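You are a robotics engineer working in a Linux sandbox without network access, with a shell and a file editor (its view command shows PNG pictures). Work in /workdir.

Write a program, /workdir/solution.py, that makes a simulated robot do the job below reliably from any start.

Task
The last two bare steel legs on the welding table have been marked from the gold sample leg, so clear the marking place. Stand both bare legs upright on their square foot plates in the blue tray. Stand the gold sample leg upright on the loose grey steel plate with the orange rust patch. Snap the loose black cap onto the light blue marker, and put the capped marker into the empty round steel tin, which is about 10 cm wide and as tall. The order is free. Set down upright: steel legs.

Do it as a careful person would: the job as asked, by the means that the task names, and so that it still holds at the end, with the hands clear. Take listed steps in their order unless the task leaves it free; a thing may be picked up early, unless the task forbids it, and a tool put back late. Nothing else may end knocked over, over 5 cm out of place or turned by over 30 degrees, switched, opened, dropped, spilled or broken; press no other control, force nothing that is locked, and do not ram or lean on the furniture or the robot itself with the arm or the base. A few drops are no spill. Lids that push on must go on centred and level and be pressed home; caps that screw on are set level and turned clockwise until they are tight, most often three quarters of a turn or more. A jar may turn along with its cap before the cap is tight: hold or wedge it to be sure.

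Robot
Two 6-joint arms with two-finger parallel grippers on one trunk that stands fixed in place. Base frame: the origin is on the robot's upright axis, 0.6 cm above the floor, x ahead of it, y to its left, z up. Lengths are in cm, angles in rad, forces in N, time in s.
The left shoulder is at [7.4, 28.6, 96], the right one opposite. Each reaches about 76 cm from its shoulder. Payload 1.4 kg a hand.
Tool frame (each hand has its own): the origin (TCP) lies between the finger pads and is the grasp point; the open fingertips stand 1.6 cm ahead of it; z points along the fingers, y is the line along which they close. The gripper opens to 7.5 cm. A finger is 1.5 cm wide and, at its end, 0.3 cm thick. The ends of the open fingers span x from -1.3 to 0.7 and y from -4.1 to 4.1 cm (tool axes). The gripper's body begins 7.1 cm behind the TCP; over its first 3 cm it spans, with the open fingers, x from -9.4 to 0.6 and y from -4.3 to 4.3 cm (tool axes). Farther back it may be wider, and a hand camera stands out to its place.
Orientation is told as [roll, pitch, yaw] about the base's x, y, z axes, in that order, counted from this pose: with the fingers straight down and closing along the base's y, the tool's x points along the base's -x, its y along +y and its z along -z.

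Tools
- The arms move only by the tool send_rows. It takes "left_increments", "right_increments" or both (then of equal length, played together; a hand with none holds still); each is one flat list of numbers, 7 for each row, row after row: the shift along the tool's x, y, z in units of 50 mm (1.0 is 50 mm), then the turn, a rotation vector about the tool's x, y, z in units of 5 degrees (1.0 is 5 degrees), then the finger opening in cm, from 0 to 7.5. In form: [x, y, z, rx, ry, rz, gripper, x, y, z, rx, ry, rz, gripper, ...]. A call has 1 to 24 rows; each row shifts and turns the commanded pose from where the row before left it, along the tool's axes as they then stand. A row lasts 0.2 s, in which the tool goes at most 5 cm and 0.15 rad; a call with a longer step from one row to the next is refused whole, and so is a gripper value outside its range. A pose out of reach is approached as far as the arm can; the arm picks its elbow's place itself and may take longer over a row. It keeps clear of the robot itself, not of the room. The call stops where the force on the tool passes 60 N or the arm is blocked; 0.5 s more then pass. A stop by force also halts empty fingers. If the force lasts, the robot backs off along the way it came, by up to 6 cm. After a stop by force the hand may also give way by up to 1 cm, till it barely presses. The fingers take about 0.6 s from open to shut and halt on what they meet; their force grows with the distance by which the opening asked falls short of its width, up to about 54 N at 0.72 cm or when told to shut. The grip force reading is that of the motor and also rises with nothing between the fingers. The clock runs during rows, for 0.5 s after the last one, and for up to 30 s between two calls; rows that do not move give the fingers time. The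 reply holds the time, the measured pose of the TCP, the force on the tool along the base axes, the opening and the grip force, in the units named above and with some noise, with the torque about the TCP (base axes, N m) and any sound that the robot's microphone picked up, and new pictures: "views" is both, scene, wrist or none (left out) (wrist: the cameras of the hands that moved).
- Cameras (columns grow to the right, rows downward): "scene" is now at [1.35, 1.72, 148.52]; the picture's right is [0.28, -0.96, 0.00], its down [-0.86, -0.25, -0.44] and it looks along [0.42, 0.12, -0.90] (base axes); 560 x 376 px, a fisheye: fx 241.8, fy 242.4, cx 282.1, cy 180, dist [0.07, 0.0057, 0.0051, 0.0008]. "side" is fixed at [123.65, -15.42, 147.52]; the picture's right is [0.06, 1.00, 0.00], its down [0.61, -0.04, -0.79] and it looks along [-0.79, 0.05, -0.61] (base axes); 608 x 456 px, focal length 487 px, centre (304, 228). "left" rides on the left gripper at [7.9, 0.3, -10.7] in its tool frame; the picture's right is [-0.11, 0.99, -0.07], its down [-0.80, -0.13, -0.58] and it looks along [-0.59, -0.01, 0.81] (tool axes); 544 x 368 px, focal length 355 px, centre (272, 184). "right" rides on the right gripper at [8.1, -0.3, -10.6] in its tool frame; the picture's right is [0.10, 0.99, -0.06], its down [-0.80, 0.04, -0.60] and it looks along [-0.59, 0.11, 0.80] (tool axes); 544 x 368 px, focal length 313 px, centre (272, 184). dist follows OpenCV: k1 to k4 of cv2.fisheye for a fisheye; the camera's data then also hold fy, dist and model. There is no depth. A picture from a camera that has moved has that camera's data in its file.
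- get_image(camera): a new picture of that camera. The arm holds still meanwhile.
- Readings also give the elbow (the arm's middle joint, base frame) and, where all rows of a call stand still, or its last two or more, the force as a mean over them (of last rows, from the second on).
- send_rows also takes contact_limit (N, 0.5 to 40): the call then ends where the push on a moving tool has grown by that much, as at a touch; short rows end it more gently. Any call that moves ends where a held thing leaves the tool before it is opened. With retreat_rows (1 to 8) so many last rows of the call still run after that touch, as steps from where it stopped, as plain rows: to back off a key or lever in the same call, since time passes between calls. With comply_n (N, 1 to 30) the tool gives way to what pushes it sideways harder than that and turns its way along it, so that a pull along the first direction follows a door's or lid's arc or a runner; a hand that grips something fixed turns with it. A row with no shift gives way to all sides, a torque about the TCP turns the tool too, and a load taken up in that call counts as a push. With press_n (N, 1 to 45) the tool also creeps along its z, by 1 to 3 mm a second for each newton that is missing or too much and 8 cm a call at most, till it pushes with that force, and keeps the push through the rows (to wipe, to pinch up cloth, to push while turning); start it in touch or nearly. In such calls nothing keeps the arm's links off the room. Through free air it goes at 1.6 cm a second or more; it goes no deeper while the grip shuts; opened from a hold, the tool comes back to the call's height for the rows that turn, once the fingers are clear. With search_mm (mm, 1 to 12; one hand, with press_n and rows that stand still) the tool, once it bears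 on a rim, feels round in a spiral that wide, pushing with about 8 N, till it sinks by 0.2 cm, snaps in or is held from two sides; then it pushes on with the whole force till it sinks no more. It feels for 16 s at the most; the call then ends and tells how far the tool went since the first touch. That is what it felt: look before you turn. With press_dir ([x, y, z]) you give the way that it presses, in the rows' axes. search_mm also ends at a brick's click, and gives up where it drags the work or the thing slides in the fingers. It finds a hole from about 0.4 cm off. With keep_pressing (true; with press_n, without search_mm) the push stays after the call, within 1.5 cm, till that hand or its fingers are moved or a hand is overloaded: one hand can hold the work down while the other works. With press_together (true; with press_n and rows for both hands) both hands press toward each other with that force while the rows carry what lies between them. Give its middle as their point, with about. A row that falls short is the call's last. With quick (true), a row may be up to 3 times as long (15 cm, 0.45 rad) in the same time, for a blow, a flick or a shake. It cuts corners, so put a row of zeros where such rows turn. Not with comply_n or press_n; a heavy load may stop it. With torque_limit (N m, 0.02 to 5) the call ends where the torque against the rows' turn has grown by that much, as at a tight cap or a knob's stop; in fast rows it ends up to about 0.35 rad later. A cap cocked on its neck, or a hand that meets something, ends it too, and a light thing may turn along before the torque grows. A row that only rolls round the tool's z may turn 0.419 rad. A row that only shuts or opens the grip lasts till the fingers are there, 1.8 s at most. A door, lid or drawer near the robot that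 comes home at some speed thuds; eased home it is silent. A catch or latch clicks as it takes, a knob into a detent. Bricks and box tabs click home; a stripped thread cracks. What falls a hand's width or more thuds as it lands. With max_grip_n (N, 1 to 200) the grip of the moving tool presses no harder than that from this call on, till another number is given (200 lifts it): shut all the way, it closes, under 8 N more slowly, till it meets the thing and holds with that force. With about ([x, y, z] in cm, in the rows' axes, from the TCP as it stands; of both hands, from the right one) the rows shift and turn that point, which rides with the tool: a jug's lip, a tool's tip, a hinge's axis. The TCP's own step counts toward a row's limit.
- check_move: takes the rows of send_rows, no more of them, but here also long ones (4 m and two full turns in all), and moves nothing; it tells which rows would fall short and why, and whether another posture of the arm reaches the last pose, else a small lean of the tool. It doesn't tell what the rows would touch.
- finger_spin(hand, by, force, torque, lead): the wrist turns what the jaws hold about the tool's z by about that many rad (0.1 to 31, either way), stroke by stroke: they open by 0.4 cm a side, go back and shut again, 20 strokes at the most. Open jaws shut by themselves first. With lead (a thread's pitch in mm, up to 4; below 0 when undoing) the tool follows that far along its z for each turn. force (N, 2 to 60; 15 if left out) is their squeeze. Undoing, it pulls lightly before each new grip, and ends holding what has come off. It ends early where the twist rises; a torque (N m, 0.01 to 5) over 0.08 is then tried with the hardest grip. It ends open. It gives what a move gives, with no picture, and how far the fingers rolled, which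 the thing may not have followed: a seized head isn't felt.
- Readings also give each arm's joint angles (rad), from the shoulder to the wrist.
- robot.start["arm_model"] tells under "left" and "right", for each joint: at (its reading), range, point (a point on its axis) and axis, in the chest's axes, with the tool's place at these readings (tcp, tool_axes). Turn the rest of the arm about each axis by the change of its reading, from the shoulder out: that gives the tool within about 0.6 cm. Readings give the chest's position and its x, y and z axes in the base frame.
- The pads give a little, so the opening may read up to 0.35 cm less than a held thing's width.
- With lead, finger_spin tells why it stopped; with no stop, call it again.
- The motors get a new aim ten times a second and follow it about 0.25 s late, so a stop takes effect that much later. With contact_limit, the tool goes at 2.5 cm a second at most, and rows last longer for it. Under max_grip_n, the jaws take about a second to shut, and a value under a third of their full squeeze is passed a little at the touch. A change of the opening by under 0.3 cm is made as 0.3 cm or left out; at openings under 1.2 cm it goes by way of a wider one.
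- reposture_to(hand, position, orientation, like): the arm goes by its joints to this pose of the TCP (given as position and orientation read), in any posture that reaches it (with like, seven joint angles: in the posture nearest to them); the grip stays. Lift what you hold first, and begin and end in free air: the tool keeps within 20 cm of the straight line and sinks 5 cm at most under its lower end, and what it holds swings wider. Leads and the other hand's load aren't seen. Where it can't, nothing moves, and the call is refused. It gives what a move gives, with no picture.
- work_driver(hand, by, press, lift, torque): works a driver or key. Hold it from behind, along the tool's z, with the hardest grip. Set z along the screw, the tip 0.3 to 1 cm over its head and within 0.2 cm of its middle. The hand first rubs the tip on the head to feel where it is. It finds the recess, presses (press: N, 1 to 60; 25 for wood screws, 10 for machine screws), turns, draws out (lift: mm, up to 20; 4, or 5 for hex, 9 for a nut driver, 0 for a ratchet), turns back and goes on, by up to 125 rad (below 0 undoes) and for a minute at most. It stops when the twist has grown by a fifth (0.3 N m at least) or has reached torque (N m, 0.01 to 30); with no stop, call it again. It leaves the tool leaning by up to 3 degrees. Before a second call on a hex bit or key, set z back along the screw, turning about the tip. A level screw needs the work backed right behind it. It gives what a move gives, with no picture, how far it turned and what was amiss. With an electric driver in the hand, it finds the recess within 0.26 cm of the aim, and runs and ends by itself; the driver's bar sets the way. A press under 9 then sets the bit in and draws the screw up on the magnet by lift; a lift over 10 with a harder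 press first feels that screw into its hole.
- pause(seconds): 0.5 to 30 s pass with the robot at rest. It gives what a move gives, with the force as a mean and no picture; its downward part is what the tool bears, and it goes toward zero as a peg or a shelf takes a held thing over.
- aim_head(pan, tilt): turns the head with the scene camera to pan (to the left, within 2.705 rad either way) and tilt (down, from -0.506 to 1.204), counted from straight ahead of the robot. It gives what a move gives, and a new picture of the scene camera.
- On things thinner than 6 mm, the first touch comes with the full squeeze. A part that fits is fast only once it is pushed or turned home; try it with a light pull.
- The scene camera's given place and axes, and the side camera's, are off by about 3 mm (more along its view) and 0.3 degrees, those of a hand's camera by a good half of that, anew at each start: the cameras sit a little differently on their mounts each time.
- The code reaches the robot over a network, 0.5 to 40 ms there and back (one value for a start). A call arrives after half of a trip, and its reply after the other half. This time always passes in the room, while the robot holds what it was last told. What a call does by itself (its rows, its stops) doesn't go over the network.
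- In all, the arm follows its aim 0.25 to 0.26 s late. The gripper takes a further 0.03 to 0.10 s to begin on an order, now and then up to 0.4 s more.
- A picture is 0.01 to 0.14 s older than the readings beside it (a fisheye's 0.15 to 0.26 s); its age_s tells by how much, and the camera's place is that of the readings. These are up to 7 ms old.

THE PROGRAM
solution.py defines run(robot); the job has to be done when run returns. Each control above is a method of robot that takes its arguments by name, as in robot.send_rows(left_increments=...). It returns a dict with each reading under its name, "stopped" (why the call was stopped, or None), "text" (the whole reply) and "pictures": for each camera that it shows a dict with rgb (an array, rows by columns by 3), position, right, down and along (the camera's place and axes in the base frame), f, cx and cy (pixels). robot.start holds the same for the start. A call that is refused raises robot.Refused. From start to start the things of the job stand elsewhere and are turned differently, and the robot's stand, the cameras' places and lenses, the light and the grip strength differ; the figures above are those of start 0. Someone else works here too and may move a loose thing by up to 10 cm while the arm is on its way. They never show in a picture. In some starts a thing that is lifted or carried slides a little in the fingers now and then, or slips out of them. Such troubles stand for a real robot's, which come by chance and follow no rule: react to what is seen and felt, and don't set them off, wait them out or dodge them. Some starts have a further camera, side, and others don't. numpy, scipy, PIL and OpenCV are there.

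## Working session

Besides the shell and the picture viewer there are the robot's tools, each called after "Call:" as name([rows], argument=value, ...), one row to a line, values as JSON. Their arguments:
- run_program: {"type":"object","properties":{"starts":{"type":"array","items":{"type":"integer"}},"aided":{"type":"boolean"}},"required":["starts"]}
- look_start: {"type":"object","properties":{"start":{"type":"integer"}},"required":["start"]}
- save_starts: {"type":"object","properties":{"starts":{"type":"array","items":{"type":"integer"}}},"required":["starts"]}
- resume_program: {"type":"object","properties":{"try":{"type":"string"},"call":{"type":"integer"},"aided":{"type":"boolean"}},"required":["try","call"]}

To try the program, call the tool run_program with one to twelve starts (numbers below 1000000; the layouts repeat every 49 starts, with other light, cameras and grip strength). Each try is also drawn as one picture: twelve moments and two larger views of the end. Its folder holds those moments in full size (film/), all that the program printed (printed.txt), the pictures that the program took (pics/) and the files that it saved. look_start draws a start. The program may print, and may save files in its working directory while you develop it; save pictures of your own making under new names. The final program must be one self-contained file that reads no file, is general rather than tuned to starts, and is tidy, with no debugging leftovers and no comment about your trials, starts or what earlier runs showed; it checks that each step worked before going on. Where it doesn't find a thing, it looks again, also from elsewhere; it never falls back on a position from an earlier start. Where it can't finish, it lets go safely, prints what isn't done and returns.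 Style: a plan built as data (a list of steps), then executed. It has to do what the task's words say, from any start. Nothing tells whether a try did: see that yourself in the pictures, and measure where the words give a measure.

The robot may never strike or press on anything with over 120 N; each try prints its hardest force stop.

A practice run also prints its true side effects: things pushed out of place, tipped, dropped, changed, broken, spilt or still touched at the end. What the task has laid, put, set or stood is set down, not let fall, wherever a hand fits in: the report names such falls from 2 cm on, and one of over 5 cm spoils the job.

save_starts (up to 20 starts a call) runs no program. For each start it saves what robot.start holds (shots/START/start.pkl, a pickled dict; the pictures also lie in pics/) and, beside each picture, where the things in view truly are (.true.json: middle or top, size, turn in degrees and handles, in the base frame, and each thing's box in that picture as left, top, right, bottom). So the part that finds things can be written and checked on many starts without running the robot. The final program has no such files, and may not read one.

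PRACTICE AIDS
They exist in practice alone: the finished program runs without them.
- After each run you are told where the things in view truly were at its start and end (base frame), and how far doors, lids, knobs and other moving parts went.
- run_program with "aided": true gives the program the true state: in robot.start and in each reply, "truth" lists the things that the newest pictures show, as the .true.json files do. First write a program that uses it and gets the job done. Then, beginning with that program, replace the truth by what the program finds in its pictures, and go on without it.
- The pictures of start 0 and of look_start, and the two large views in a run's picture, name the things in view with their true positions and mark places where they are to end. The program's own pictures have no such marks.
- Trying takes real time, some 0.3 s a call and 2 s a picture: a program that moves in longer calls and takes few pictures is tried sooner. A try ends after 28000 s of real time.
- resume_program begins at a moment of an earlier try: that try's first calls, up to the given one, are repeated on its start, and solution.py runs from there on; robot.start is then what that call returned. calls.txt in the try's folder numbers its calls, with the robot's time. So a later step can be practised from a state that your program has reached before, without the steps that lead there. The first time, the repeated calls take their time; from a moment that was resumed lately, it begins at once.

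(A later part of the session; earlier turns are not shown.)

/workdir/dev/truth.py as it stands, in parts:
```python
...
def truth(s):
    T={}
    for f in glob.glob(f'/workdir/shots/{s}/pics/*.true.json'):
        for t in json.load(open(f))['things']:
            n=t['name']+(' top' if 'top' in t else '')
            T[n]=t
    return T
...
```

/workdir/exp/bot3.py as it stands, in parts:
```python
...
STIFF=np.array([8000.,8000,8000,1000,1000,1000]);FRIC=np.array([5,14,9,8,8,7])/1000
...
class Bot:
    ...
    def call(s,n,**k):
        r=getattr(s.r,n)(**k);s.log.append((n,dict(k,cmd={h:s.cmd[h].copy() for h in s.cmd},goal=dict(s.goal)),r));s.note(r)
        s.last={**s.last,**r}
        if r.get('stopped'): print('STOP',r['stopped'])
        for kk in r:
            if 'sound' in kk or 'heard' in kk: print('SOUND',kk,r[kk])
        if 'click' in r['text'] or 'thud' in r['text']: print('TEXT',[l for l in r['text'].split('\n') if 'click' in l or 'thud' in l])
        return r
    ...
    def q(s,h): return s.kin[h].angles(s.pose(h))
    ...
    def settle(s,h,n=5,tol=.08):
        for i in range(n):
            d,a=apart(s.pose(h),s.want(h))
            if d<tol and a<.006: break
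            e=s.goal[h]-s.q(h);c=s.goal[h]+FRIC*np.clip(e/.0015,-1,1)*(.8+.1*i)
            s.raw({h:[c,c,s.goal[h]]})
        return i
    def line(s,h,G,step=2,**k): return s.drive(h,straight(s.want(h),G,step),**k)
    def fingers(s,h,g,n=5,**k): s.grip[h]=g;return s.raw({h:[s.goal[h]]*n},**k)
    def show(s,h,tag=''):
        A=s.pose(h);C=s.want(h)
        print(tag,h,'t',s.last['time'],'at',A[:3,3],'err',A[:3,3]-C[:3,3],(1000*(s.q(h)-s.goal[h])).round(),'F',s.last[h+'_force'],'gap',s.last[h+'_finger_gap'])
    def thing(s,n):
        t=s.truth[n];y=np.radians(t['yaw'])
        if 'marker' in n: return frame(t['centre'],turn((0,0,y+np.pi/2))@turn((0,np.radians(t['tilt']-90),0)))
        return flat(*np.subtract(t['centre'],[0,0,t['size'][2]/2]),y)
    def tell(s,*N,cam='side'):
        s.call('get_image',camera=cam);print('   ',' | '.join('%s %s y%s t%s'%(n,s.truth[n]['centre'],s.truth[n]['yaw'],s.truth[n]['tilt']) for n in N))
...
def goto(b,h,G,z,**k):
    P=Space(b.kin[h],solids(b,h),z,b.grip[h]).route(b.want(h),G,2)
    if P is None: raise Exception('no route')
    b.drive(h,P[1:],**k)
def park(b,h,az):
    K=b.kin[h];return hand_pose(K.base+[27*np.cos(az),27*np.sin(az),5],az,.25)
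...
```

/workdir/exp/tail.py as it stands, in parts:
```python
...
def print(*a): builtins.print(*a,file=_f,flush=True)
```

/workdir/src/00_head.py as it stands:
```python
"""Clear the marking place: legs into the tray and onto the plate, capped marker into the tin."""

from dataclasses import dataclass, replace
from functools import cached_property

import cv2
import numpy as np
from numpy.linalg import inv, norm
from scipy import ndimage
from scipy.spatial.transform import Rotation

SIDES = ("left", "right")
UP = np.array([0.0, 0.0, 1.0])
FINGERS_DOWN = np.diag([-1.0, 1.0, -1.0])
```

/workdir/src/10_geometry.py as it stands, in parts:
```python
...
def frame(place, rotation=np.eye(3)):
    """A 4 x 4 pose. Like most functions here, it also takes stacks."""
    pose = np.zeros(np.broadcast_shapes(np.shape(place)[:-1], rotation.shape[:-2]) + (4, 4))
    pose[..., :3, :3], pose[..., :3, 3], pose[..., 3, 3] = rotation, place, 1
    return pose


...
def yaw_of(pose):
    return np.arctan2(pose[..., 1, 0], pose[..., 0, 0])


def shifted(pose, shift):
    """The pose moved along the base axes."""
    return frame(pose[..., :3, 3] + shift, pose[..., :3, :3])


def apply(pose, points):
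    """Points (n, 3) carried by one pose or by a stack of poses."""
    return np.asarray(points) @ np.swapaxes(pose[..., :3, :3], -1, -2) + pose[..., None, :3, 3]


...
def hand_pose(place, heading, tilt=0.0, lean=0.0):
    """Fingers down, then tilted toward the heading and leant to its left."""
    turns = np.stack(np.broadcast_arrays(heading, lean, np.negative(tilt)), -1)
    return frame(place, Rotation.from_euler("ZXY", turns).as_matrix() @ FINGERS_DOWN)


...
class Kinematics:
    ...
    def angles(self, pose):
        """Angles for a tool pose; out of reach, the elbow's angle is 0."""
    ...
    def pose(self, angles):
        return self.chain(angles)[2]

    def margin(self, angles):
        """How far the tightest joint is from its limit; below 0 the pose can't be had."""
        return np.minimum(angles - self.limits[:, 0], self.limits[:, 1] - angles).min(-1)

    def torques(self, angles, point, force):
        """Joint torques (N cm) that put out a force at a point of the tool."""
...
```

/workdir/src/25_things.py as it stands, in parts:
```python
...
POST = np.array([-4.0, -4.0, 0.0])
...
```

```bash
cd /workdir && cat dev/load.py dev/t_find.py dev/viz.py exp/bot3.py exp/e6.py exp/tail.py
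```

```text
import glob,sys,pickle,time,json,os
sys.path.insert(0,'/workdir/dev')
for _f in sorted(glob.glob('/workdir/src/*.py')): exec(compile(open(_f).read(),_f,'exec'))
from viz import montage
from truth import truth,start
np.set_printoptions(precision=2,suppress=True,linewidth=200)
def jac(K,a):
    M=K.pose(a);o=[]
    for i in range(6):
        b=a.copy();b[i]+=1e-4;N=K.pose(b)
        o.append(np.r_[(N-M)[:3,3]/100,turn_vector(N[:3,:3]@M[:3,:3].T)]/1e-4)
    return np.array(o).T
def runs(pat): return sorted(glob.glob(f'/workdir/runs/{pat}'),key=lambda f:(f.split('/')[-1][:3],int(f.split('start')[-1].split('_')[0])))
def log(r): return pickle.load(open(r+'/log.pkl','rb'))
def bgr(x): return np.ascontiguousarray(np.clip(x,0,255).astype(np.uint8)[...,::-1])
NAMES={'blue steel tray':TRAY,'quench tin':TIN,'gold sample leg':GOLD_LEG,'rusty plate':PLATE,'fresh steel leg':BARE_LEG,'marked steel leg':BARE_LEG,'marker':MARKER,'marker cap':CAP}
def tpose(t):
    n=t['name'];y=np.radians(t['yaw'])
    if 'top' in t: return flat(*np.subtract(t['top'],[0,0,.27]),y)
    if 'marker' in n: return flat(*t['centre'],y+np.pi/2)
    return flat(*np.subtract(t['centre'],[0,0,t['size'][2]/2]),y)
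class Fake:
    def __init__(s,st): s.reading=dict(st)
    def call(s,n,**k): return s.reading
def perr(A,B,kind): return norm((A-B)[:2,3]),abs(np.degrees(wrap(yaw_of(A)-yaw_of(B),kind.period)))*(kind.period>1)
def overlay(sc,v,rgb,things,S=1,cols=None):
    im=bgr(rgb);im[v.free<.5]=im[v.free<.5]//2+np.uint8([40,0,40]);im=cv2.resize(im,None,fx=S,fy=S,interpolation=cv2.INTER_CUBIC)
    for t in things:
        e=sc.edges(v,t,sc.estimate.mean)[0]
        for q in v.pixels(apply(sc.relative(v,t,sc.estimate.mean),e)):
            q=q*.7+q.mean(0)*.3
            if abs(q).max()<2000: cv2.line(im,*[tuple(x) for x in np.round(((q+.5)*S-.5)*16).astype(int)],cols[t] if cols else (0,255,0),1,cv2.LINE_AA,4)
    return im
exec(open('/workdir/dev/load.py').read())
from multiprocessing import Pool
cv2.setNumThreads(1)
def one(a):
    r,j=a
    L=log(r);s=int(r.split('start')[-1]);X=[x for n,k,x in L if n=='aim_head'];x=X[j]
    TH={t['name']:tpose(t) for y in [dict(truth=truth(s%49).values()),L[0][2],x] for t in y['truth'] if t['name'] in NAMES}
    f=Fake(L[0][2]);sc=Scene(f,NAMES);f.reading.update(x);v=sc.view('scene');t0=time.time()
    P=grid(np.arange(-20,95,.7),np.arange(-118,118,.7));P=P[norm(abs(P-(6,0))-(0,30),axis=1)<REACH]
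    o=[];im=bgr(x['pictures']['scene']['rgb'])
    for n,t in sc.things.items():
        if 'marked' not in n: G=sc.guesses(v,t.kind,P)
        ok=[i for i,(m,p) in enumerate(G) if perr(p,TH[n],t.kind)[0]<2.5 and perr(p,TH[n],t.kind)[1]<15]
        bad=[(m,p) for m,p in G if all(perr(p,TH[k],t.kind)[0]>8 for k in TH if k==n or 'leg' in k and 'leg' in n)]
        nm=n.split()[-1 if 'leg' not in n else 0][:6]
        if bad and 'marked' not in n:
            u=tuple(v.pixels((inv(v.told_pose)@bad[0][1])[:3,3]).astype(int));cv2.circle(im,u,10,(0,255,255));cv2.putText(im,nm,(u[0]+10,u[1]),0,.4,(0,255,255))
        o.append('%s %s/%.2f'%(nm,'%d:%.2f'%(ok[0],G[ok[0]][0]) if ok else '------',bad[0][0] if bad else 0))
    return '%3d '%s+' '.join(o)+' %.1f'%(time.time()-t0),im
A=[(r,j) for r in runs('006*')+runs('010*') for j in ((1,2) if int(r.split('start')[-1]) in(109,125,139,141) else (0,))]
R=Pool(2).map(one,A)
for t,im in R: print(t)
montage([R[i][1] for i in (0,3,9,13,14,22,23,24,25)],3,'tmp/m.jpg')
import cv2,numpy as np,glob,sys
def montage(ims,cols,out,scale=1,labels=None):
    h=max(i.shape[0] for i in ims);w=max(i.shape[1] for i in ims)
    rows=(len(ims)+cols-1)//cols
    M=np.zeros((rows*h,cols*w,3),np.uint8)
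    for k,i in enumerate(ims):
        if i.ndim==2: i=cv2.cvtColor(i,cv2.COLOR_GRAY2BGR)
        y,x=k//cols*h,k%cols*w
        M[y:y+i.shape[0],x:x+i.shape[1]]=i
    if scale!=1: M=cv2.resize(M,None,fx=scale,fy=scale,interpolation=cv2.INTER_AREA if scale<1 else cv2.INTER_CUBIC)
    if labels:
        for k,l in enumerate(labels):
            p=(int(k%cols*w*scale)+3,int(k//cols*h*scale)+13)
            cv2.putText(M,str(l),p,0,.45,(0,0,0),3);cv2.putText(M,str(l),p,0,.45,(0,255,255),1)
    cv2.imwrite(out,M,[cv2.IMWRITE_JPEG_QUALITY,93])
if __name__=='__main__':
    fs=sys.argv[3:]
    montage([cv2.imread(f) for f in fs],int(sys.argv[1]),'/workdir/tmp/m.jpg',float(sys.argv[2]),[f.split('/')[-1][:-4] for f in fs])

import pickle,time
np.set_printoptions(precision=2,suppress=True,linewidth=200)
STIFF=np.array([8000.,8000,8000,1000,1000,1000]);FRIC=np.array([5,14,9,8,8,7])/1000
def torques(K,a,pt,F):
    (sh,el,pi,wr),hinge,P=K.chain(a);ac=np.array([-np.sin(a[0]),np.cos(a[0]),0])
    p=apply(P,[pt])[0]
    return dot(np.array([UP,ac,ac,ac,hinge,P[:3,2]]),np.cross(p-np.array([K.base,sh,el,pi,wr,wr]),F))
class Bot:
    def __init__(s,robot):
        s.r=robot;s.last=robot.start;s.log=[('start',{},robot.start)]
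        s.kin={h:Kinematics(robot.start,h) for h in SIDES}
        s.cmd={h:read_pose(s.last,h) for h in SIDES}; s.grip={h:7.5 for h in SIDES}
        s.goal={h:s.q(h) for h in SIDES};s.bias={h:np.zeros(6) for h in SIDES};s.load={h:(0,(0,0,0)) for h in SIDES}
        s.truth={};s.note(robot.start)
    def note(s,r):
        for t in r.get('truth',[]) or []:
            if 'centre' in t or t['name'] not in s.truth: s.truth[t['name']]=t
    def call(s,n,**k):
        r=getattr(s.r,n)(**k);s.log.append((n,dict(k,cmd={h:s.cmd[h].copy() for h in s.cmd},goal=dict(s.goal)),r));s.note(r)
        s.last={**s.last,**r}
        if r.get('stopped'): print('STOP',r['stopped'])
        for kk in r:
            if 'sound' in kk or 'heard' in kk: print('SOUND',kk,r[kk])
        if 'click' in r['text'] or 'thud' in r['text']: print('TEXT',[l for l in r['text'].split('\n') if 'click' in l or 'thud' in l])
        return r
    def pose(s,h): return read_pose(s.last,h)
    def want(s,h): return s.kin[h].pose(s.goal[h])
    def q(s,h): return s.kin[h].angles(s.pose(h))
    def rows(s,h,path):
        out=[]
        for G in path:
            D=inv(s.cmd[h])@G;s.cmd[h]=G
            out+=list(D[:3,3]/5)+list(turn_vector(D[:3,:3])/np.radians(5))+[s.grip[h]]
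        return [float(x) for x in out]
    def raw(s,Q,views=None,**k):
        paths={}
        for h,q in Q.items():
            K=s.kin[h];w,c=s.load[h];q=np.array([a+s.bias[h]+torques(K,a,c,w*UP)/STIFF for a in q])
            P=[s.cmd[h],*K.pose(q)];paths[h]=[p for a,b in zip(P,P[1:]) for p in straight(a,b,4.4)]
        n=max(map(len,paths.values()))
        for p in paths.values(): p+=[p[-1]]*(n-len(p))
        for i in range(0,n,24):
            kk=dict(k)
            if views and i+24>=n: kk['views']=views
            r=s.call('send_rows',**{h+'_increments':s.rows(h,p[i:i+24]) for h,p in paths.items()},**kk)
            if r['stopped']: break
        return r
    def drive(s,h,poses,**k):
        q=s.kin[h].angles(np.array(poses));out=[];lead=np.zeros(6);prev=s.q(h)
        for a in q:
            lead=np.clip(lead+(a-prev)/.003,-1,1);prev=a;out.append(a+.85*FRIC*lead)
        s.goal[h]=q[-1]
        return s.raw({h:out+[out[-1]]*2+[q[-1]]},**k)
    def settle(s,h,n=5,tol=.08):
        for i in range(n):
            d,a=apart(s.pose(h),s.want(h))
            if d<tol and a<.006: break
            e=s.goal[h]-s.q(h);c=s.goal[h]+FRIC*np.clip(e/.0015,-1,1)*(.8+.1*i)
            s.raw({h:[c,c,s.goal[h]]})
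        return i
    def line(s,h,G,step=2,**k): return s.drive(h,straight(s.want(h),G,step),**k)
    def fingers(s,h,g,n=5,**k): s.grip[h]=g;return s.raw({h:[s.goal[h]]*n},**k)
    def show(s,h,tag=''):
        A=s.pose(h);C=s.want(h)
        print(tag,h,'t',s.last['time'],'at',A[:3,3],'err',A[:3,3]-C[:3,3],(1000*(s.q(h)-s.goal[h])).round(),'F',s.last[h+'_force'],'gap',s.last[h+'_finger_gap'])
    def thing(s,n):
        t=s.truth[n];y=np.radians(t['yaw'])
        if 'marker' in n: return frame(t['centre'],turn((0,0,y+np.pi/2))@turn((0,np.radians(t['tilt']-90),0)))
        return flat(*np.subtract(t['centre'],[0,0,t['size'][2]/2]),y)
    def tell(s,*N,cam='side'):
        s.call('get_image',camera=cam);print('   ',' | '.join('%s %s y%s t%s'%(n,s.truth[n]['centre'],s.truth[n]['yaw'],s.truth[n]['tilt']) for n in N))
    def save(s): pickle.dump(s.log,open('log.pkl','wb'))
def solids(b,h,skip=()):
    S=list(TRUNK)
    for n,t in b.truth.items():
        if 'size' not in t or n in skip: continue
        if 'top' in t: c=np.add(t['top'],[0,0,1.7]);sz=[30,24,4]
        else: c=t['centre'];sz=t['size']
        if 'marker' in n: continue
        if 'leg' in n: S+=[x.at(b.thing(n)) for x in LEG_SOLIDS];continue
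        S.append(Solid(flat(*c,np.radians(t['yaw'])),np.array(sz)/2))
    o='left' if h=='right' else 'right'
    B=np.vstack([link_balls(b.kin[o],b.q(o)),carried(b.pose(o),hand_balls(b.grip[o]))])
    return S+[Solid(frame(x[:3]),np.full(3,x[3]),x[3]) for x in B]
def goto(b,h,G,z,**k):
    P=Space(b.kin[h],solids(b,h),z,b.grip[h]).route(b.want(h),G,2)
    if P is None: raise Exception('no route')
    b.drive(h,P[1:],**k)
def park(b,h,az):
    K=b.kin[h];return hand_pose(K.base+[27*np.cos(az),27*np.sin(az),5],az,.25)
def pick(b,h,n,x,tilt,z):
    M=b.thing(n);c=apply(M,[(x,0,0)])[0];c[2]=z+.7
    G=hand_pose(c,yaw_of(M),tilt)@frame((0,0,-1.0))
    b.grip[h]=4;goto(b,h,shifted(G,5*UP),z);b.show(h,'above');b.settle(h);b.show(h,'settled')
    b.line(h,shifted(G,-.5*UP),.8);b.show(h,'down')
    b.line(h,shifted(G,(b.pose(h)[2,3]-G[2,3])*UP));b.fingers(h,0);b.show(h,'shut');b.tell(n)
    b.line(h,shifted(G,4*UP),views='wrist');b.show(h,'up');b.tell(n)
def put(b,h,n,M,route=None):
    G=M@inv(b.thing(n))@b.pose(h)
    if route: goto(b,h,G,route)
    else: b.line(h,G,1)
    b.settle(h);b.tell(n)
def run(robot):
    b=Bot(robot)
    try: go(b)
    finally: b.save()
def grab(b,h,n,x,dh,tilt,z):
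    M=b.thing(n);c=apply(M,[(x,0,0)])[0];c[2]=z+.7
    G=hand_pose(c,yaw_of(M)+dh,tilt)@frame((0,0,-1.0))
    b.grip[h]=4;goto(b,h,shifted(G,5*UP),z,views='wrist');b.settle(h,2)
    b.line(h,shifted(G,-.8*UP),.8);b.show(h,'down')
    b.line(h,shifted(G,(b.pose(h)[2,3]-G[2,3]+.1)*UP));b.fingers(h,0);b.show(h,'shut');b.tell(n,cam=h)
def go(b):
    z=b.truth['marker']['centre'][2]-.65;h='right';C='marker cap';N='marker';K=b.kin[h]
    goto(b,'left',park(b,'left',1.5),z)
    grab(b,h,C,0,0,.55,z);P=shifted(b.want(h),(-4,0,0));d=P[:3,3]-K.base;az=np.arctan2(d[1],d[0])
    b.line(h,shifted(b.want(h),2.5*UP));G=hand_pose(P[:3,3],az-1.8,.55);b.line(h,shifted(G,2.5*UP),3);b.line(h,G,.5);b.tell(C,cam=h);b.fingers(h,4);b.line(h,shifted(G,5*UP));b.tell(C,cam=h)
    grab(b,h,N,-3,0,.55,z);rel=inv(b.pose(h))@b.thing(N)
    b.line(h,shifted(b.want(h),5*UP))
    b.call('get_image',camera='side');M=b.thing(C);T=M@flat(6.3+2.3+.8,0,0,np.pi);ax=M[:3,0];side=M[:3,1]
    goto(b,h,shifted(T@inv(rel),4*UP),z);b.line(h,shifted(T@inv(rel),UP+ax),1)
    for up in (1,.4,.1,0):
        b.settle(h,3);b.tell(N,C,cam='side');c=np.array(b.truth[N]['centre'])
        R=turn(side*np.radians(b.truth[N]['tilt']-90))
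        b.line(h,frame(T[:3,3]+up*UP,R)@frame(-c)@b.pose(h),.5)
    b.settle(h,3);b.tell(N,C,cam=h)
    def tell(tag):
        b.show(h,tag);b.call('get_image',camera=h);b.tell(N,C);print('      dist %.2f'%norm(np.subtract(b.truth[C]['centre'],b.truth[N]['centre'])))
    for i in range(7):
        b.line(h,shifted(b.want(h),-.7*ax),.2);tell('in')
    c=np.array(b.truth[C]['centre']);m=np.array(b.truth[N]['centre']);butt=c-2.3*ax+(b.pose(h)@rel)[:3,3]-m;P=b.want(h)
    for a in np.linspace(0,1,7)[1:]:
        b.line(h,frame(butt,turn(-side*a*np.pi/2))@frame(-butt-ax*a*.8)@P,1);tell('up %.2f %.2f'%(a,K.margin(b.goal[h])))
    for F in [3,6,10,15,20,25,30,0]:
        old=b.bias[h];b.bias[h]=torques(K,b.goal[h],rel[:3,3],-F*UP)/STIFF
        dz=min(0,b.pose(h)[2,3]-b.want(h)[2,3]);g0=b.goal[h];b.goal[h]=K.angles(shifted(b.want(h),dz*UP))
        r=b.raw({h:np.linspace(g0+old-b.bias[h],b.goal[h],9 if F==0 else 4)});tell(F)
        if r['stopped'] or apart(b.pose(h),b.want(h))[0]>3: return
    b.line(h,shifted(b.want(h),2*UP),1);tell('lift')
import builtins
_f=open('out.txt','w')
def print(*a): builtins.print(*a,file=_f,flush=True)
```

```bash
cd /workdir && cat exp/e7.py dev/truth.py; ls runs/010_start108 runs/006_start0 runs/006_start0/pics; python3 - <<'E'
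exec(open('/workdir/dev/load.py').read())
for n,t in truth(0).items(): print(t)
E
```

```text
def st(b,h,az,r,z,tilt,dh=0):
    K=b.kin[h];return hand_pose([*(K.base[:2]+[r*np.cos(az),r*np.sin(az)]),z],az+dh,tilt)
def go(b):
    z=72;c=b.truth['blue steel tray'];c=np.array(c.get('centre',c.get('top')));rot=np.arctan2(c[1],c[0])<-.5
    goto(b,'left',park(b,'left',1.5),z);goto(b,'right',park(b,'right',-1.7),z)
    b.call('aim_head',pan=0.,tilt=.95)
    if rot:
        b.call('aim_head',pan=-.9,tilt=.95)
        goto(b,'right',park(b,'right',.9),z);b.call('aim_head',pan=-.9,tilt=.95)
        for az in (-.5,-1.3): goto(b,'right',st(b,'right',az,24,99,-.45),z,views='wrist')
    m=(c+b.truth['marker']['centre'])/2
    for h in SIDES[rot*1:]:
        az=np.arctan2(*(m-b.kin[h].base)[1::-1])
        goto(b,h,st(b,h,az,25,99,.15),z,views='both')
        if h=='left': goto(b,h,park(b,h,1.5),z)
import json,glob,pickle
def truth(s):
    T={}
    for f in glob.glob(f'/workdir/shots/{s}/pics/*.true.json'):
        for t in json.load(open(f))['things']:
            n=t['name']+(' top' if 'top' in t else '')
            T[n]=t
    return T
def start(s): return pickle.load(open(f'/workdir/shots/{s}/start.pkl','rb'))
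runs/006_start0:
calls.txt
film
film.png
log.pkl
pics
printed.txt
solution.py

runs/006_start0/pics:
000_left.json
000_left.png
000_right.json
000_right.png
000_scene.json
000_scene.png
000_side.json
000_side.png
004_scene.json
004_scene.png
005_scene.json
005_scene.png
006_scene.json
006_scene.png
007_left.json
007_left.png
009_left.json
009_left.png
010_left.json
010_left.png
012_left.json
012_left.png
017_right.json
017_right.png
018_right.json
018_right.png
020_right.json
020_right.png
021_right.json
021_right.png
023_right.json
023_right.png
024_right.json
024_right.png
025_right.json
025_right.png
027_right.json
027_right.png

runs/010_start108:
calls.txt
film
film.png
log.pkl
out.txt
pics
printed.txt
solution.py
{'name': 'fresh steel leg', 'centre': [57.6, -26.6, 80.3], 'size': [9.6, 9.6, 17.8], 'yaw': 63.0, 'tilt': 0, 'foot_top_z': [71.4, 89.2], 'box': [10, 231, 108, 368]}
{'name': 'blue steel tray', 'top': [60.6, 0.9, 71.7], 'size': [27.0, 21.0], 'yaw': 171.0}
{'name': 'marked steel leg', 'centre': [56.8, 22.5, 80.3], 'size': [9.6, 9.6, 17.8], 'yaw': 179.0, 'tilt': 0, 'foot_top_z': [71.4, 89.2], 'box': [412, 181, 449, 210]}
{'name': 'gold sample leg', 'centre': [75.5, -34.0, 80.3], 'size': [9.6, 9.6, 17.8], 'yaw': -34.0, 'tilt': 0, 'foot_top_z': [71.4, 89.2]}
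{'name': 'rusty plate', 'centre': [36.8, -28.0, 71.7], 'size': [15.0, 11.0, 0.5], 'yaw': 10.0, 'tilt': 0, 'foot_top_z': [71.4, 71.9], 'box': [0, 77, 87, 205]}
{'name': 'marker', 'centre': [45.9, -15.1, 72.1], 'size': [1.3, 1.3, 12.6], 'yaw': -89.0, 'tilt': 90, 'foot_top_z': [71.3, 72.9], 'box': [117, 152, 147, 206]}
{'name': 'quench tin', 'centre': [28.2, 14.0, 76.4], 'size': [10.0, 10.0, 10.0], 'yaw': 45.0, 'tilt': 0, 'foot_top_z': [71.4, 81.4], 'box': [303, 0, 440, 101]}
{'name': 'marker cap', 'centre': [37.6, -6.5, 72.1], 'size': [1.7, 1.5, 4.6], 'yaw': -86.0, 'tilt': 90, 'foot_top_z': [71.1, 73.1], 'box': [171, 110, 196, 148]}
{'name': 'blue steel tray', 'centre': [60.6, 0.9, 73.4], 'size': [30.0, 24.0, 4.0], 'yaw': 171.0, 'tilt': 0, 'foot_top_z': [71.4, 75.4], 'box': [179, 170, 362, 325]}
```

View /workdir/start0/pics/000_scene.png

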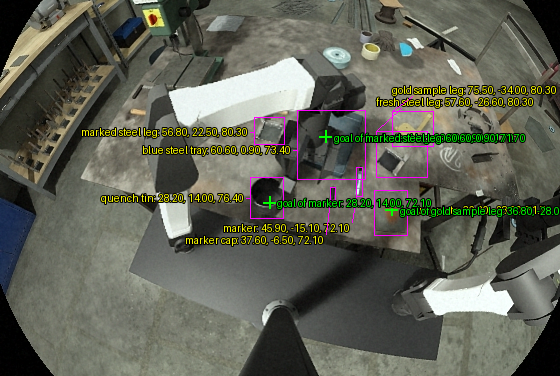

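View /workdir/start0/pics/000_side.png

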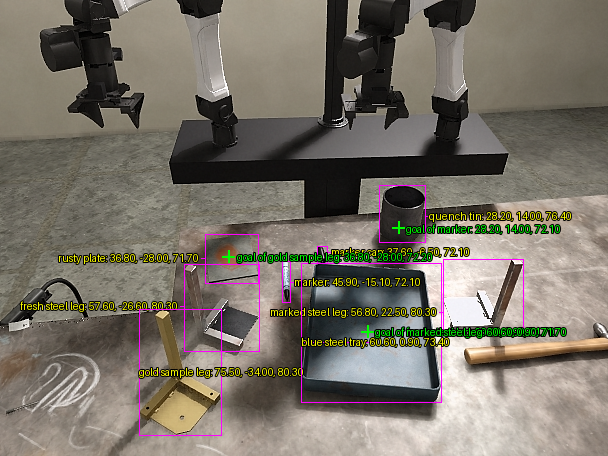

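```bash
cd /workdir && cat > exp/e8.py <<'E'
def go(b):
    z=b.truth['marker']['centre'][2]-.65;h='right';K=b.kin[h]
    goto(b,'left',park(b,'left',1.5),z)
    for n in ('fresh steel leg','gold sample leg'):
        b.call('get_image',camera='side')
        M=b.thing(n);c=apply(M,[POST+(0,0,15.5)])[0]
        best=None
        for tilt in np.arange(0,1.6,.1):
            for k in range(4):
                G=hand_pose(c,yaw_of(M)+k*np.pi/2,tilt)
                m=K.margin(K.angles(G))
                if m>.15 and K.margin(K.angles(G@frame((0,0,-5))))>.1: best=(G,tilt,k);break
            if best: break
        G,tilt,k=best;print(n,tilt,k,K.angles(G))
        b.grip[h]=5;goto(b,h,G@frame((0,0,-6)),z,views='wrist');b.line(h,G,1,views='wrist');b.settle(h,2);b.show(h,'at')
        b.fingers(h,0);b.show(h,'shut');b.tell(n)
        b.line(h,shifted(G,6*UP),1,views='wrist');b.show(h,'up');b.tell(n);print(b.call('pause',seconds=1)[h+'_mean force'] if 0 else '')
        e1=b.q(h)-b.goal[h]
        b.line(h,shifted(G,9*UP),1);b.line(h,shifted(G,6*UP),1);b.show(h,'from above');b.tell(n);e2=b.q(h)-b.goal[h]
        com=apply(inv(b.pose(h))@b.thing(n),[(-2.4,-2.4,4.5)])[0]
        print('weight by joint',-(e1+e2)/2*STIFF/torques(K,b.goal[h],com,UP))
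        b.load[h]=(4,com);b.line(h,shifted(G,6*UP),1);b.settle(h,4);b.show(h,'ff');b.tell(n)
        b.line(h,shifted(G,6*UP+(-4,0,0)),3);b.line(h,shifted(G,6*UP),3);b.show(h,'shaken');b.tell(n)
        b.line(h,G,1);b.show(h,'down');b.tell(n);b.load[h]=(0,com);b.line(h,G,1);b.show(h,'down');b.tell(n)
        b.fingers(h,5);b.line(h,G@frame((0,0,-7)),2,views='wrist');b.tell(n)
E
cat src/00_head.py src/10_geometry.py src/20_space.py src/25_things.py exp/bot3.py exp/e8.py exp/tail.py > solution.py
```

```text
(no output)
```

Call:
run_program(starts=[0,7], aided=true)

```text
start 0: the program ran to its end; ended at 79 s after 59 calls; force stops 0; side effects: the hand isn't clear of leg work; picture: runs/011_start0/film.png
truly, at the start (base frame, cm): fresh steel leg middle [57.6, -26.6, 80.3], turned 63.0 degrees; blue steel tray top [60.6, 0.9, 71.7], turned 171.0 degrees; marked steel leg middle [56.8, 22.5, 80.3], turned 179.0 degrees; gold sample leg middle [75.5, -34.0, 80.3], turned -34.0 degrees; rusty plate middle [36.8, -28.0, 71.7], turned 10.0 degrees; marker middle [45.9, -15.1, 72.1], turned -89.0 degrees; quench tin middle [28.2, 14.0, 76.4], turned 45.0 degrees; marker cap middle [37.6, -6.5, 72.1], turned -86.0 degrees; blue steel tray middle [60.6, 0.9, 73.4], turned 171.0 degrees
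truly, at the end (base frame, cm): fresh steel leg middle [62.8, -31.0, 80.3], turned 61.0 degrees; blue steel tray top [60.6, 0.9, 71.7], turned 171.0 degrees; marked steel leg middle [56.8, 22.5, 80.3], turned 179.0 degrees; gold sample leg middle [75.9, -32.7, 80.3], turned -34.0 degrees; rusty plate middle [36.8, -28.0, 71.7], turned 10.0 degrees; marker middle [45.9, -15.1, 72.1], turned -89.0 degrees; quench tin middle [28.2, 14.0, 76.4], turned 45.0 degrees; electrode stub middle [73.9, -61.3, 71.7], turned -68.0 degrees; blue steel tray middle [60.6, 0.9, 73.4], turned 171.0 degrees; steel clip middle [83.7, -64.8, 72.4], turned -93.0 degrees; marker cap middle [37.6, -6.5, 72.1], turned -86.0 degrees; tape scrap middle [55.2, -69.4, 71.6], its own corners [[53.4, -68.2, 71.5], [54.8, -71.5, 71.9], [57.0, -70.5, 71.9], [55.6, -67.3, 71.5]], 100% lying open
truly, parts that move: drill switch turns from 0 (shut) to 90 (open) degrees: 0 at the start, 0 to 0 on the way, 0 at the end
solution.py:604: RuntimeWarning: divide by zero encountered in divide
  print('weight by joint',-(e1+e2)/2*STIFF/torques(K,b.goal[h],com,UP))

start 7: the program ran to its end; ended at 79 s after 59 calls; force stops 0; side effects: none; picture: runs/011_start7/film.png
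truly, at the start (base frame, cm): fresh steel leg middle [64.4, -29.7, 81.5], turned -99.0 degrees; blue steel tray top [72.4, -3.1, 72.8], turned -162.0 degrees; marked steel leg middle [62.7, 38.9, 81.5], turned 46.0 degrees; gold sample leg middle [79.3, -30.7, 81.5], turned -92.0 degrees; rusty plate middle [46.0, -29.9, 72.8], turned 115.0 degrees; marker middle [47.3, -11.2, 73.2], turned -73.0 degrees; quench tin middle [44.3, 17.3, 77.6], turned 115.0 degrees; marker cap middle [40.7, -4.8, 73.3], turned -88.0 degrees
truly, at the end (base frame, cm): fresh steel leg middle [65.5, -30.2, 81.5], turned -99.0 degrees; blue steel tray top [72.4, -3.1, 72.8], turned -162.0 degrees; marked steel leg middle [62.7, 38.9, 81.5], turned 46.0 degrees; gold sample leg middle [79.2, -31.1, 81.5], turned -92.0 degrees; rusty plate middle [46.0, -29.9, 72.8], turned 115.0 degrees; marker middle [47.3, -11.2, 73.2], turned -73.0 degrees; quench tin middle [44.3, 17.3, 77.6], turned 115.0 degrees; blue steel tray middle [72.4, -3.1, 74.6], turned -162.0 degrees; marker cap middle [40.7, -4.8, 73.3], turned -88.0 degrees
solution.py:604: RuntimeWarning: divide by zero encountered in divide
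  print('weight by joint',-(e1+e2)/2*STIFF/torques(K,b.goal[h],com,UP))
```

```bash
cd /workdir && cat runs/011_start0/out.txt runs/011_start7/out.txt | cut -c1-200; ls runs/011_start7/pics/*right.png; python3 dev/viz.py 3 0.8 $(ls runs/011_start7/pics/*right.png | tail -8)
```

```text
fresh steel leg 0.4 3 [-0.02  0.94  0.66  1.18 -0.17  0.42]
at right t 21.1 at [ 59.38 -31.94  86.82] err [ 0.03  0.04 -0.08] [-0.  3. -3.  0.  4. -3.] F [6.3, 0.6, 0.8] gap 4.99
shut right t 22.8 at [ 59.07 -32.3   86.84] err [-0.28 -0.32 -0.06] [ -1.   1.  -1.  11. -15. -13.] F [4.6, 0.3, 1.1] gap 1.58
    fresh steel leg [57.6, -26.9, 80.5] y62.0 t2
up right t 25.5 at [ 58.1  -32.52  90.  ] err [-1.25 -0.54 -2.9 ] [ -6.  44.  20.  27. -13.  -6.] F [-17.2, 0.1, -11.5] gap 1.58
    fresh steel leg [56.7, -26.6, 82.9] y62.0 t5

from above right t 29.2 at [ 58.08 -32.18  88.99] err [-1.27 -0.2  -3.91] [-1. 57. 34. 13. -9. -2.] F [4.7, -0.2, -6.8] gap 1.58
    fresh steel leg [56.5, -26.0, 81.9] y62.0 t6
weight by joint [ inf 7.82 7.33 3.7  6.04 3.27]
ff right t 35.3 at [ 58.82 -32.03  91.16] err [-0.53 -0.05 -1.74] [ 1. 19. 27. -2. -7. -1.] F [9.6, 0.2, -5.2] gap 1.58
    fresh steel leg [57.6, -25.9, 84.1] y62.0 t3
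shaken right t 38.5 at [ 58.8  -32.23  91.66] err [-0.55 -0.25 -1.24] [-4. 26. -7. 23. -3. -3.] F [11.1, 0.4, -5.9] gap 1.58
    fresh steel leg [57.7, -26.2, 84.5] y62.0 t3
down right t 41.0 at [ 58.49 -31.71  86.97] err [-0.86  0.27  0.07] [ 6. -8.  7. 32. -5.  2.] F [0.3, 0.2, -3.4] gap 1.58
    fresh steel leg [56.8, -26.0, 80.6] y62.0 t3
down right t 42.4 at [ 58.44 -31.79  86.92] err [-0.91  0.19  0.02] [ 4. -4.  0. 39.  0. -4.] F [-3.2, -0.2, 0.4] gap 1.58
    fresh steel leg [56.8, -26.1, 80.7] y62.0 t3
    fresh steel leg [59.6, -28.1, 80.3] y61.0 t0
gold sample leg 0.8 0 [-0.    1.2   0.3   0.93 -0.41  0.44]
at right t 53.6 at [ 70.24 -34.84  87.45] err [0.29 0.24 0.55] [  4.  -9.   5. -14.   1.  -2.] F [-11.0, 0.9, -1.1] gap 4.99
shut right t 55.4 at [ 69.46 -35.73  87.37] err [-0.49 -0.65  0.47] [ -4.  -6. -10.  29. -20. -15.] F [4.3, -0.7, 2.5] gap 1.58
    gold sample leg [75.5, -34.1, 80.5] y-34.0 t2
up right t 57.9 at [ 67.57 -35.25  88.22] err [-1.38 -0.17 -4.34] [ -2.  -2. 134. -27.   0.  -9.] F [-3.7, -0.5, -8.1] gap 1.58
    gold sample leg [73.7, -33.2, 80.5] y-33.0 t1

from above right t 61.8 at [ 66.59 -34.78  88.55] err [-2.36  0.3  -4.01] [ 2. 14. 70. 63. 10. -3.] F [-6.6, 0.9, -6.7] gap 1.58
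    gold sample leg [72.6, -33.4, 81.8] y-34.0 t3
weight by joint [  inf  0.75 20.3   1.1   1.55  2.8 ]
ff right t 68.2 at [ 67.3  -34.99  89.28] err [-1.65  0.09 -3.28] [-0. -2. 90. 21.  8. -4.] F [2.6, -1.3, -7.6] gap 1.58
    gold sample leg [74.2, -33.9, 83.5] y-34.0 t2
shaken right t 71.3 at [ 67.81 -35.18  90.15] err [-1.14 -0.1  -2.41] [ -4. -23. 110. -12.   9.  -7.] F [9.3, 0.0, -7.3] gap 1.58
    gold sample leg [73.9, -33.0, 81.3] y-34.0 t2
down right t 73.7 at [ 69.82 -35.22  88.65] err [-0.13 -0.14  1.75] [  5. -10. -40.  41. -27. -16.] F [9.6, 1.2, 1.7] gap 1.58
    gold sample leg [75.8, -32.9, 80.5] y-34.0 t2
down right t 75.2 at [ 69.81 -35.08  88.4 ] err [-0.14 -0.    1.5 ] [  9. -10. -31.  33. -33. -17.] F [5.6, 0.5, 5.2] gap 1.58
    gold sample leg [75.8, -32.9, 80.5] y-34.0 t1
    gold sample leg [75.9, -32.7, 80.3] y-34.0 t0
fresh steel leg 0.4 1 [ 0.1   1.07  0.37  1.31 -0.1   0.24]
at right t 20.6 at [ 61.11 -25.07  87.89] err [ 0.04  0.05 -0.21] [ 2.  8. -8.  3. -3. -1.] F [-4.5, 0.0, -0.9] gap 5.0
shut right t 22.4 at [ 61.13 -24.76  88.08] err [ 0.06  0.36 -0.02] [ 2. -1.  3. -5. 14.  6.] F [7.8, 2.6, 3.7] gap 1.56
    fresh steel leg [64.7, -29.2, 81.8] y-96.0 t4
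up right t 24.9 at [ 58.79 -24.82  90.3 ] err [-1.11  0.42 -3.26] [  2.  -4. 130. -36.  25.   7.] F [-2.1, -0.4, -8.5] gap 1.56
    fresh steel leg [61.6, -29.4, 83.5] y-95.0 t7

from above right t 28.6 at [ 58.76 -24.73  90.34] err [-1.14  0.51 -3.22] [ 3. 46. 28. 21. 26.  8.] F [3.5, 1.2, -7.2] gap 1.56
    fresh steel leg [61.5, -29.3, 83.5] y-95.0 t7
weight by joint [ -inf  3.14 21.45 -1.17  9.38  9.94]
ff right t 34.9 at [ 59.47 -25.03  91.62] err [-0.43  0.21 -1.94] [ -2. -21. 115. -50.  20.   4.] F [8.1, 1.4, -8.3] gap 1.56
    fresh steel leg [62.5, -29.5, 84.8] y-96.0 t5
shaken right t 37.8 at [ 59.48 -24.79  91.99] err [-0.42  0.45 -1.57] [ 3. 12. 34. -5. 19.  8.] F [-0.2, -0.4, -6.7] gap 1.56
    fresh steel leg [62.6, -29.3, 85.3] y-96.0 t5
down right t 40.1 at [ 60.5  -24.8   88.15] err [-0.57  0.32  0.05] [  2.   9. -24.  40.  15.   2.] F [-10.7, -1.3, -6.5] gap 1.56
    fresh steel leg [64.0, -29.4, 81.8] y-96.0 t5
down right t 41.5 at [ 60.44 -24.8   88.08] err [-0.63  0.32 -0.02] [ 2.  1. -7. 31. 15.  3.] F [-0.6, -0.1, -0.8] gap 1.56
    fresh steel leg [63.9, -29.4, 81.8] y-96.0 t4
    fresh steel leg [63.9, -30.1, 81.5] y-96.0 t0
gold sample leg 1.0 1 [ 0.07  1.19  0.42  0.54 -0.09  0.05]
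at right t 53.7 at [ 75.37 -26.27  89.77] err [-0.07  0.29  1.67] [  6. -26.  -6.  21.  -6.   1.] F [11.4, 1.2, 4.3] gap 4.96
shut right t 55.4 at [ 75.4  -26.1   89.76] err [-0.04  0.46  1.66] [  6. -27.  -3.  16.  -0.   8.] F [2.5, 1.1, 3.7] gap 1.56
    gold sample leg [79.4, -30.0, 81.8] y-92.0 t4
up right t 58.0 at [ 74.26 -26.03  91.57] err [-0.92  0.55 -2.45] [  4. -38. 129. -24.  16.  19.] F [6.2, -0.2, -2.3] gap 1.56
    gold sample leg [77.4, -30.1, 82.1] y-91.0 t5

from above right t 61.7 at [ 73.84 -26.23  90.48] err [-1.34  0.35 -3.54] [ 2.  1. 72. 29. 16. 16.] F [-2.4, 0.0, -3.9] gap 1.56
    gold sample leg [77.2, -30.3, 82.1] y-91.0 t6
weight by joint [ -inf -2.14 18.28  0.12  9.45 11.69]
ff right t 68.0 at [ 74.04 -26.31  90.69] err [-1.14  0.27 -3.33] [  0. -35. 147. -25.  17.   9.] F [7.5, 0.0, -7.2] gap 1.6
    gold sample leg [77.5, -30.4, 82.1] y-91.0 t5
shaken right t 71.1 at [ 73.99 -26.25  90.7 ] err [-1.19  0.33 -3.32] [ 2.  5. 60. 28. 13. 10.] F [-0.2, 0.3, -7.7] gap 1.56
    gold sample leg [77.3, -30.4, 82.2] y-91.0 t6
down right t 73.5 at [ 75.34 -26.33  89.94] err [-0.1   0.23  1.84] [  3. -26. -15.  32.   2.   6.] F [0.6, -0.7, 0.5] gap 1.56
    gold sample leg [79.3, -30.4, 81.8] y-92.0 t5
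down right t 75.0 at [ 75.29 -26.26  89.68] err [-0.15  0.3   1.58] [  3. -23. -15.  34.   3.   5.] F [-12.2, -0.9, 3.5] gap 1.56
    gold sample leg [79.2, -30.4, 81.8] y-92.0 t5
    gold sample leg [79.2, -31.1, 81.5] y-92.0 t0
runs/011_start7/pics/000_right.png
runs/011_start7/pics/007_right.png
runs/011_start7/pics/008_right.png
runs/011_start7/pics/014_right.png
runs/011_start7/pics/037_right.png
runs/011_start7/pics/040_right.png
runs/011_start7/pics/042_right.png
runs/011_start7/pics/048_right.png
runs/011_start7/pics/070_right.png
```

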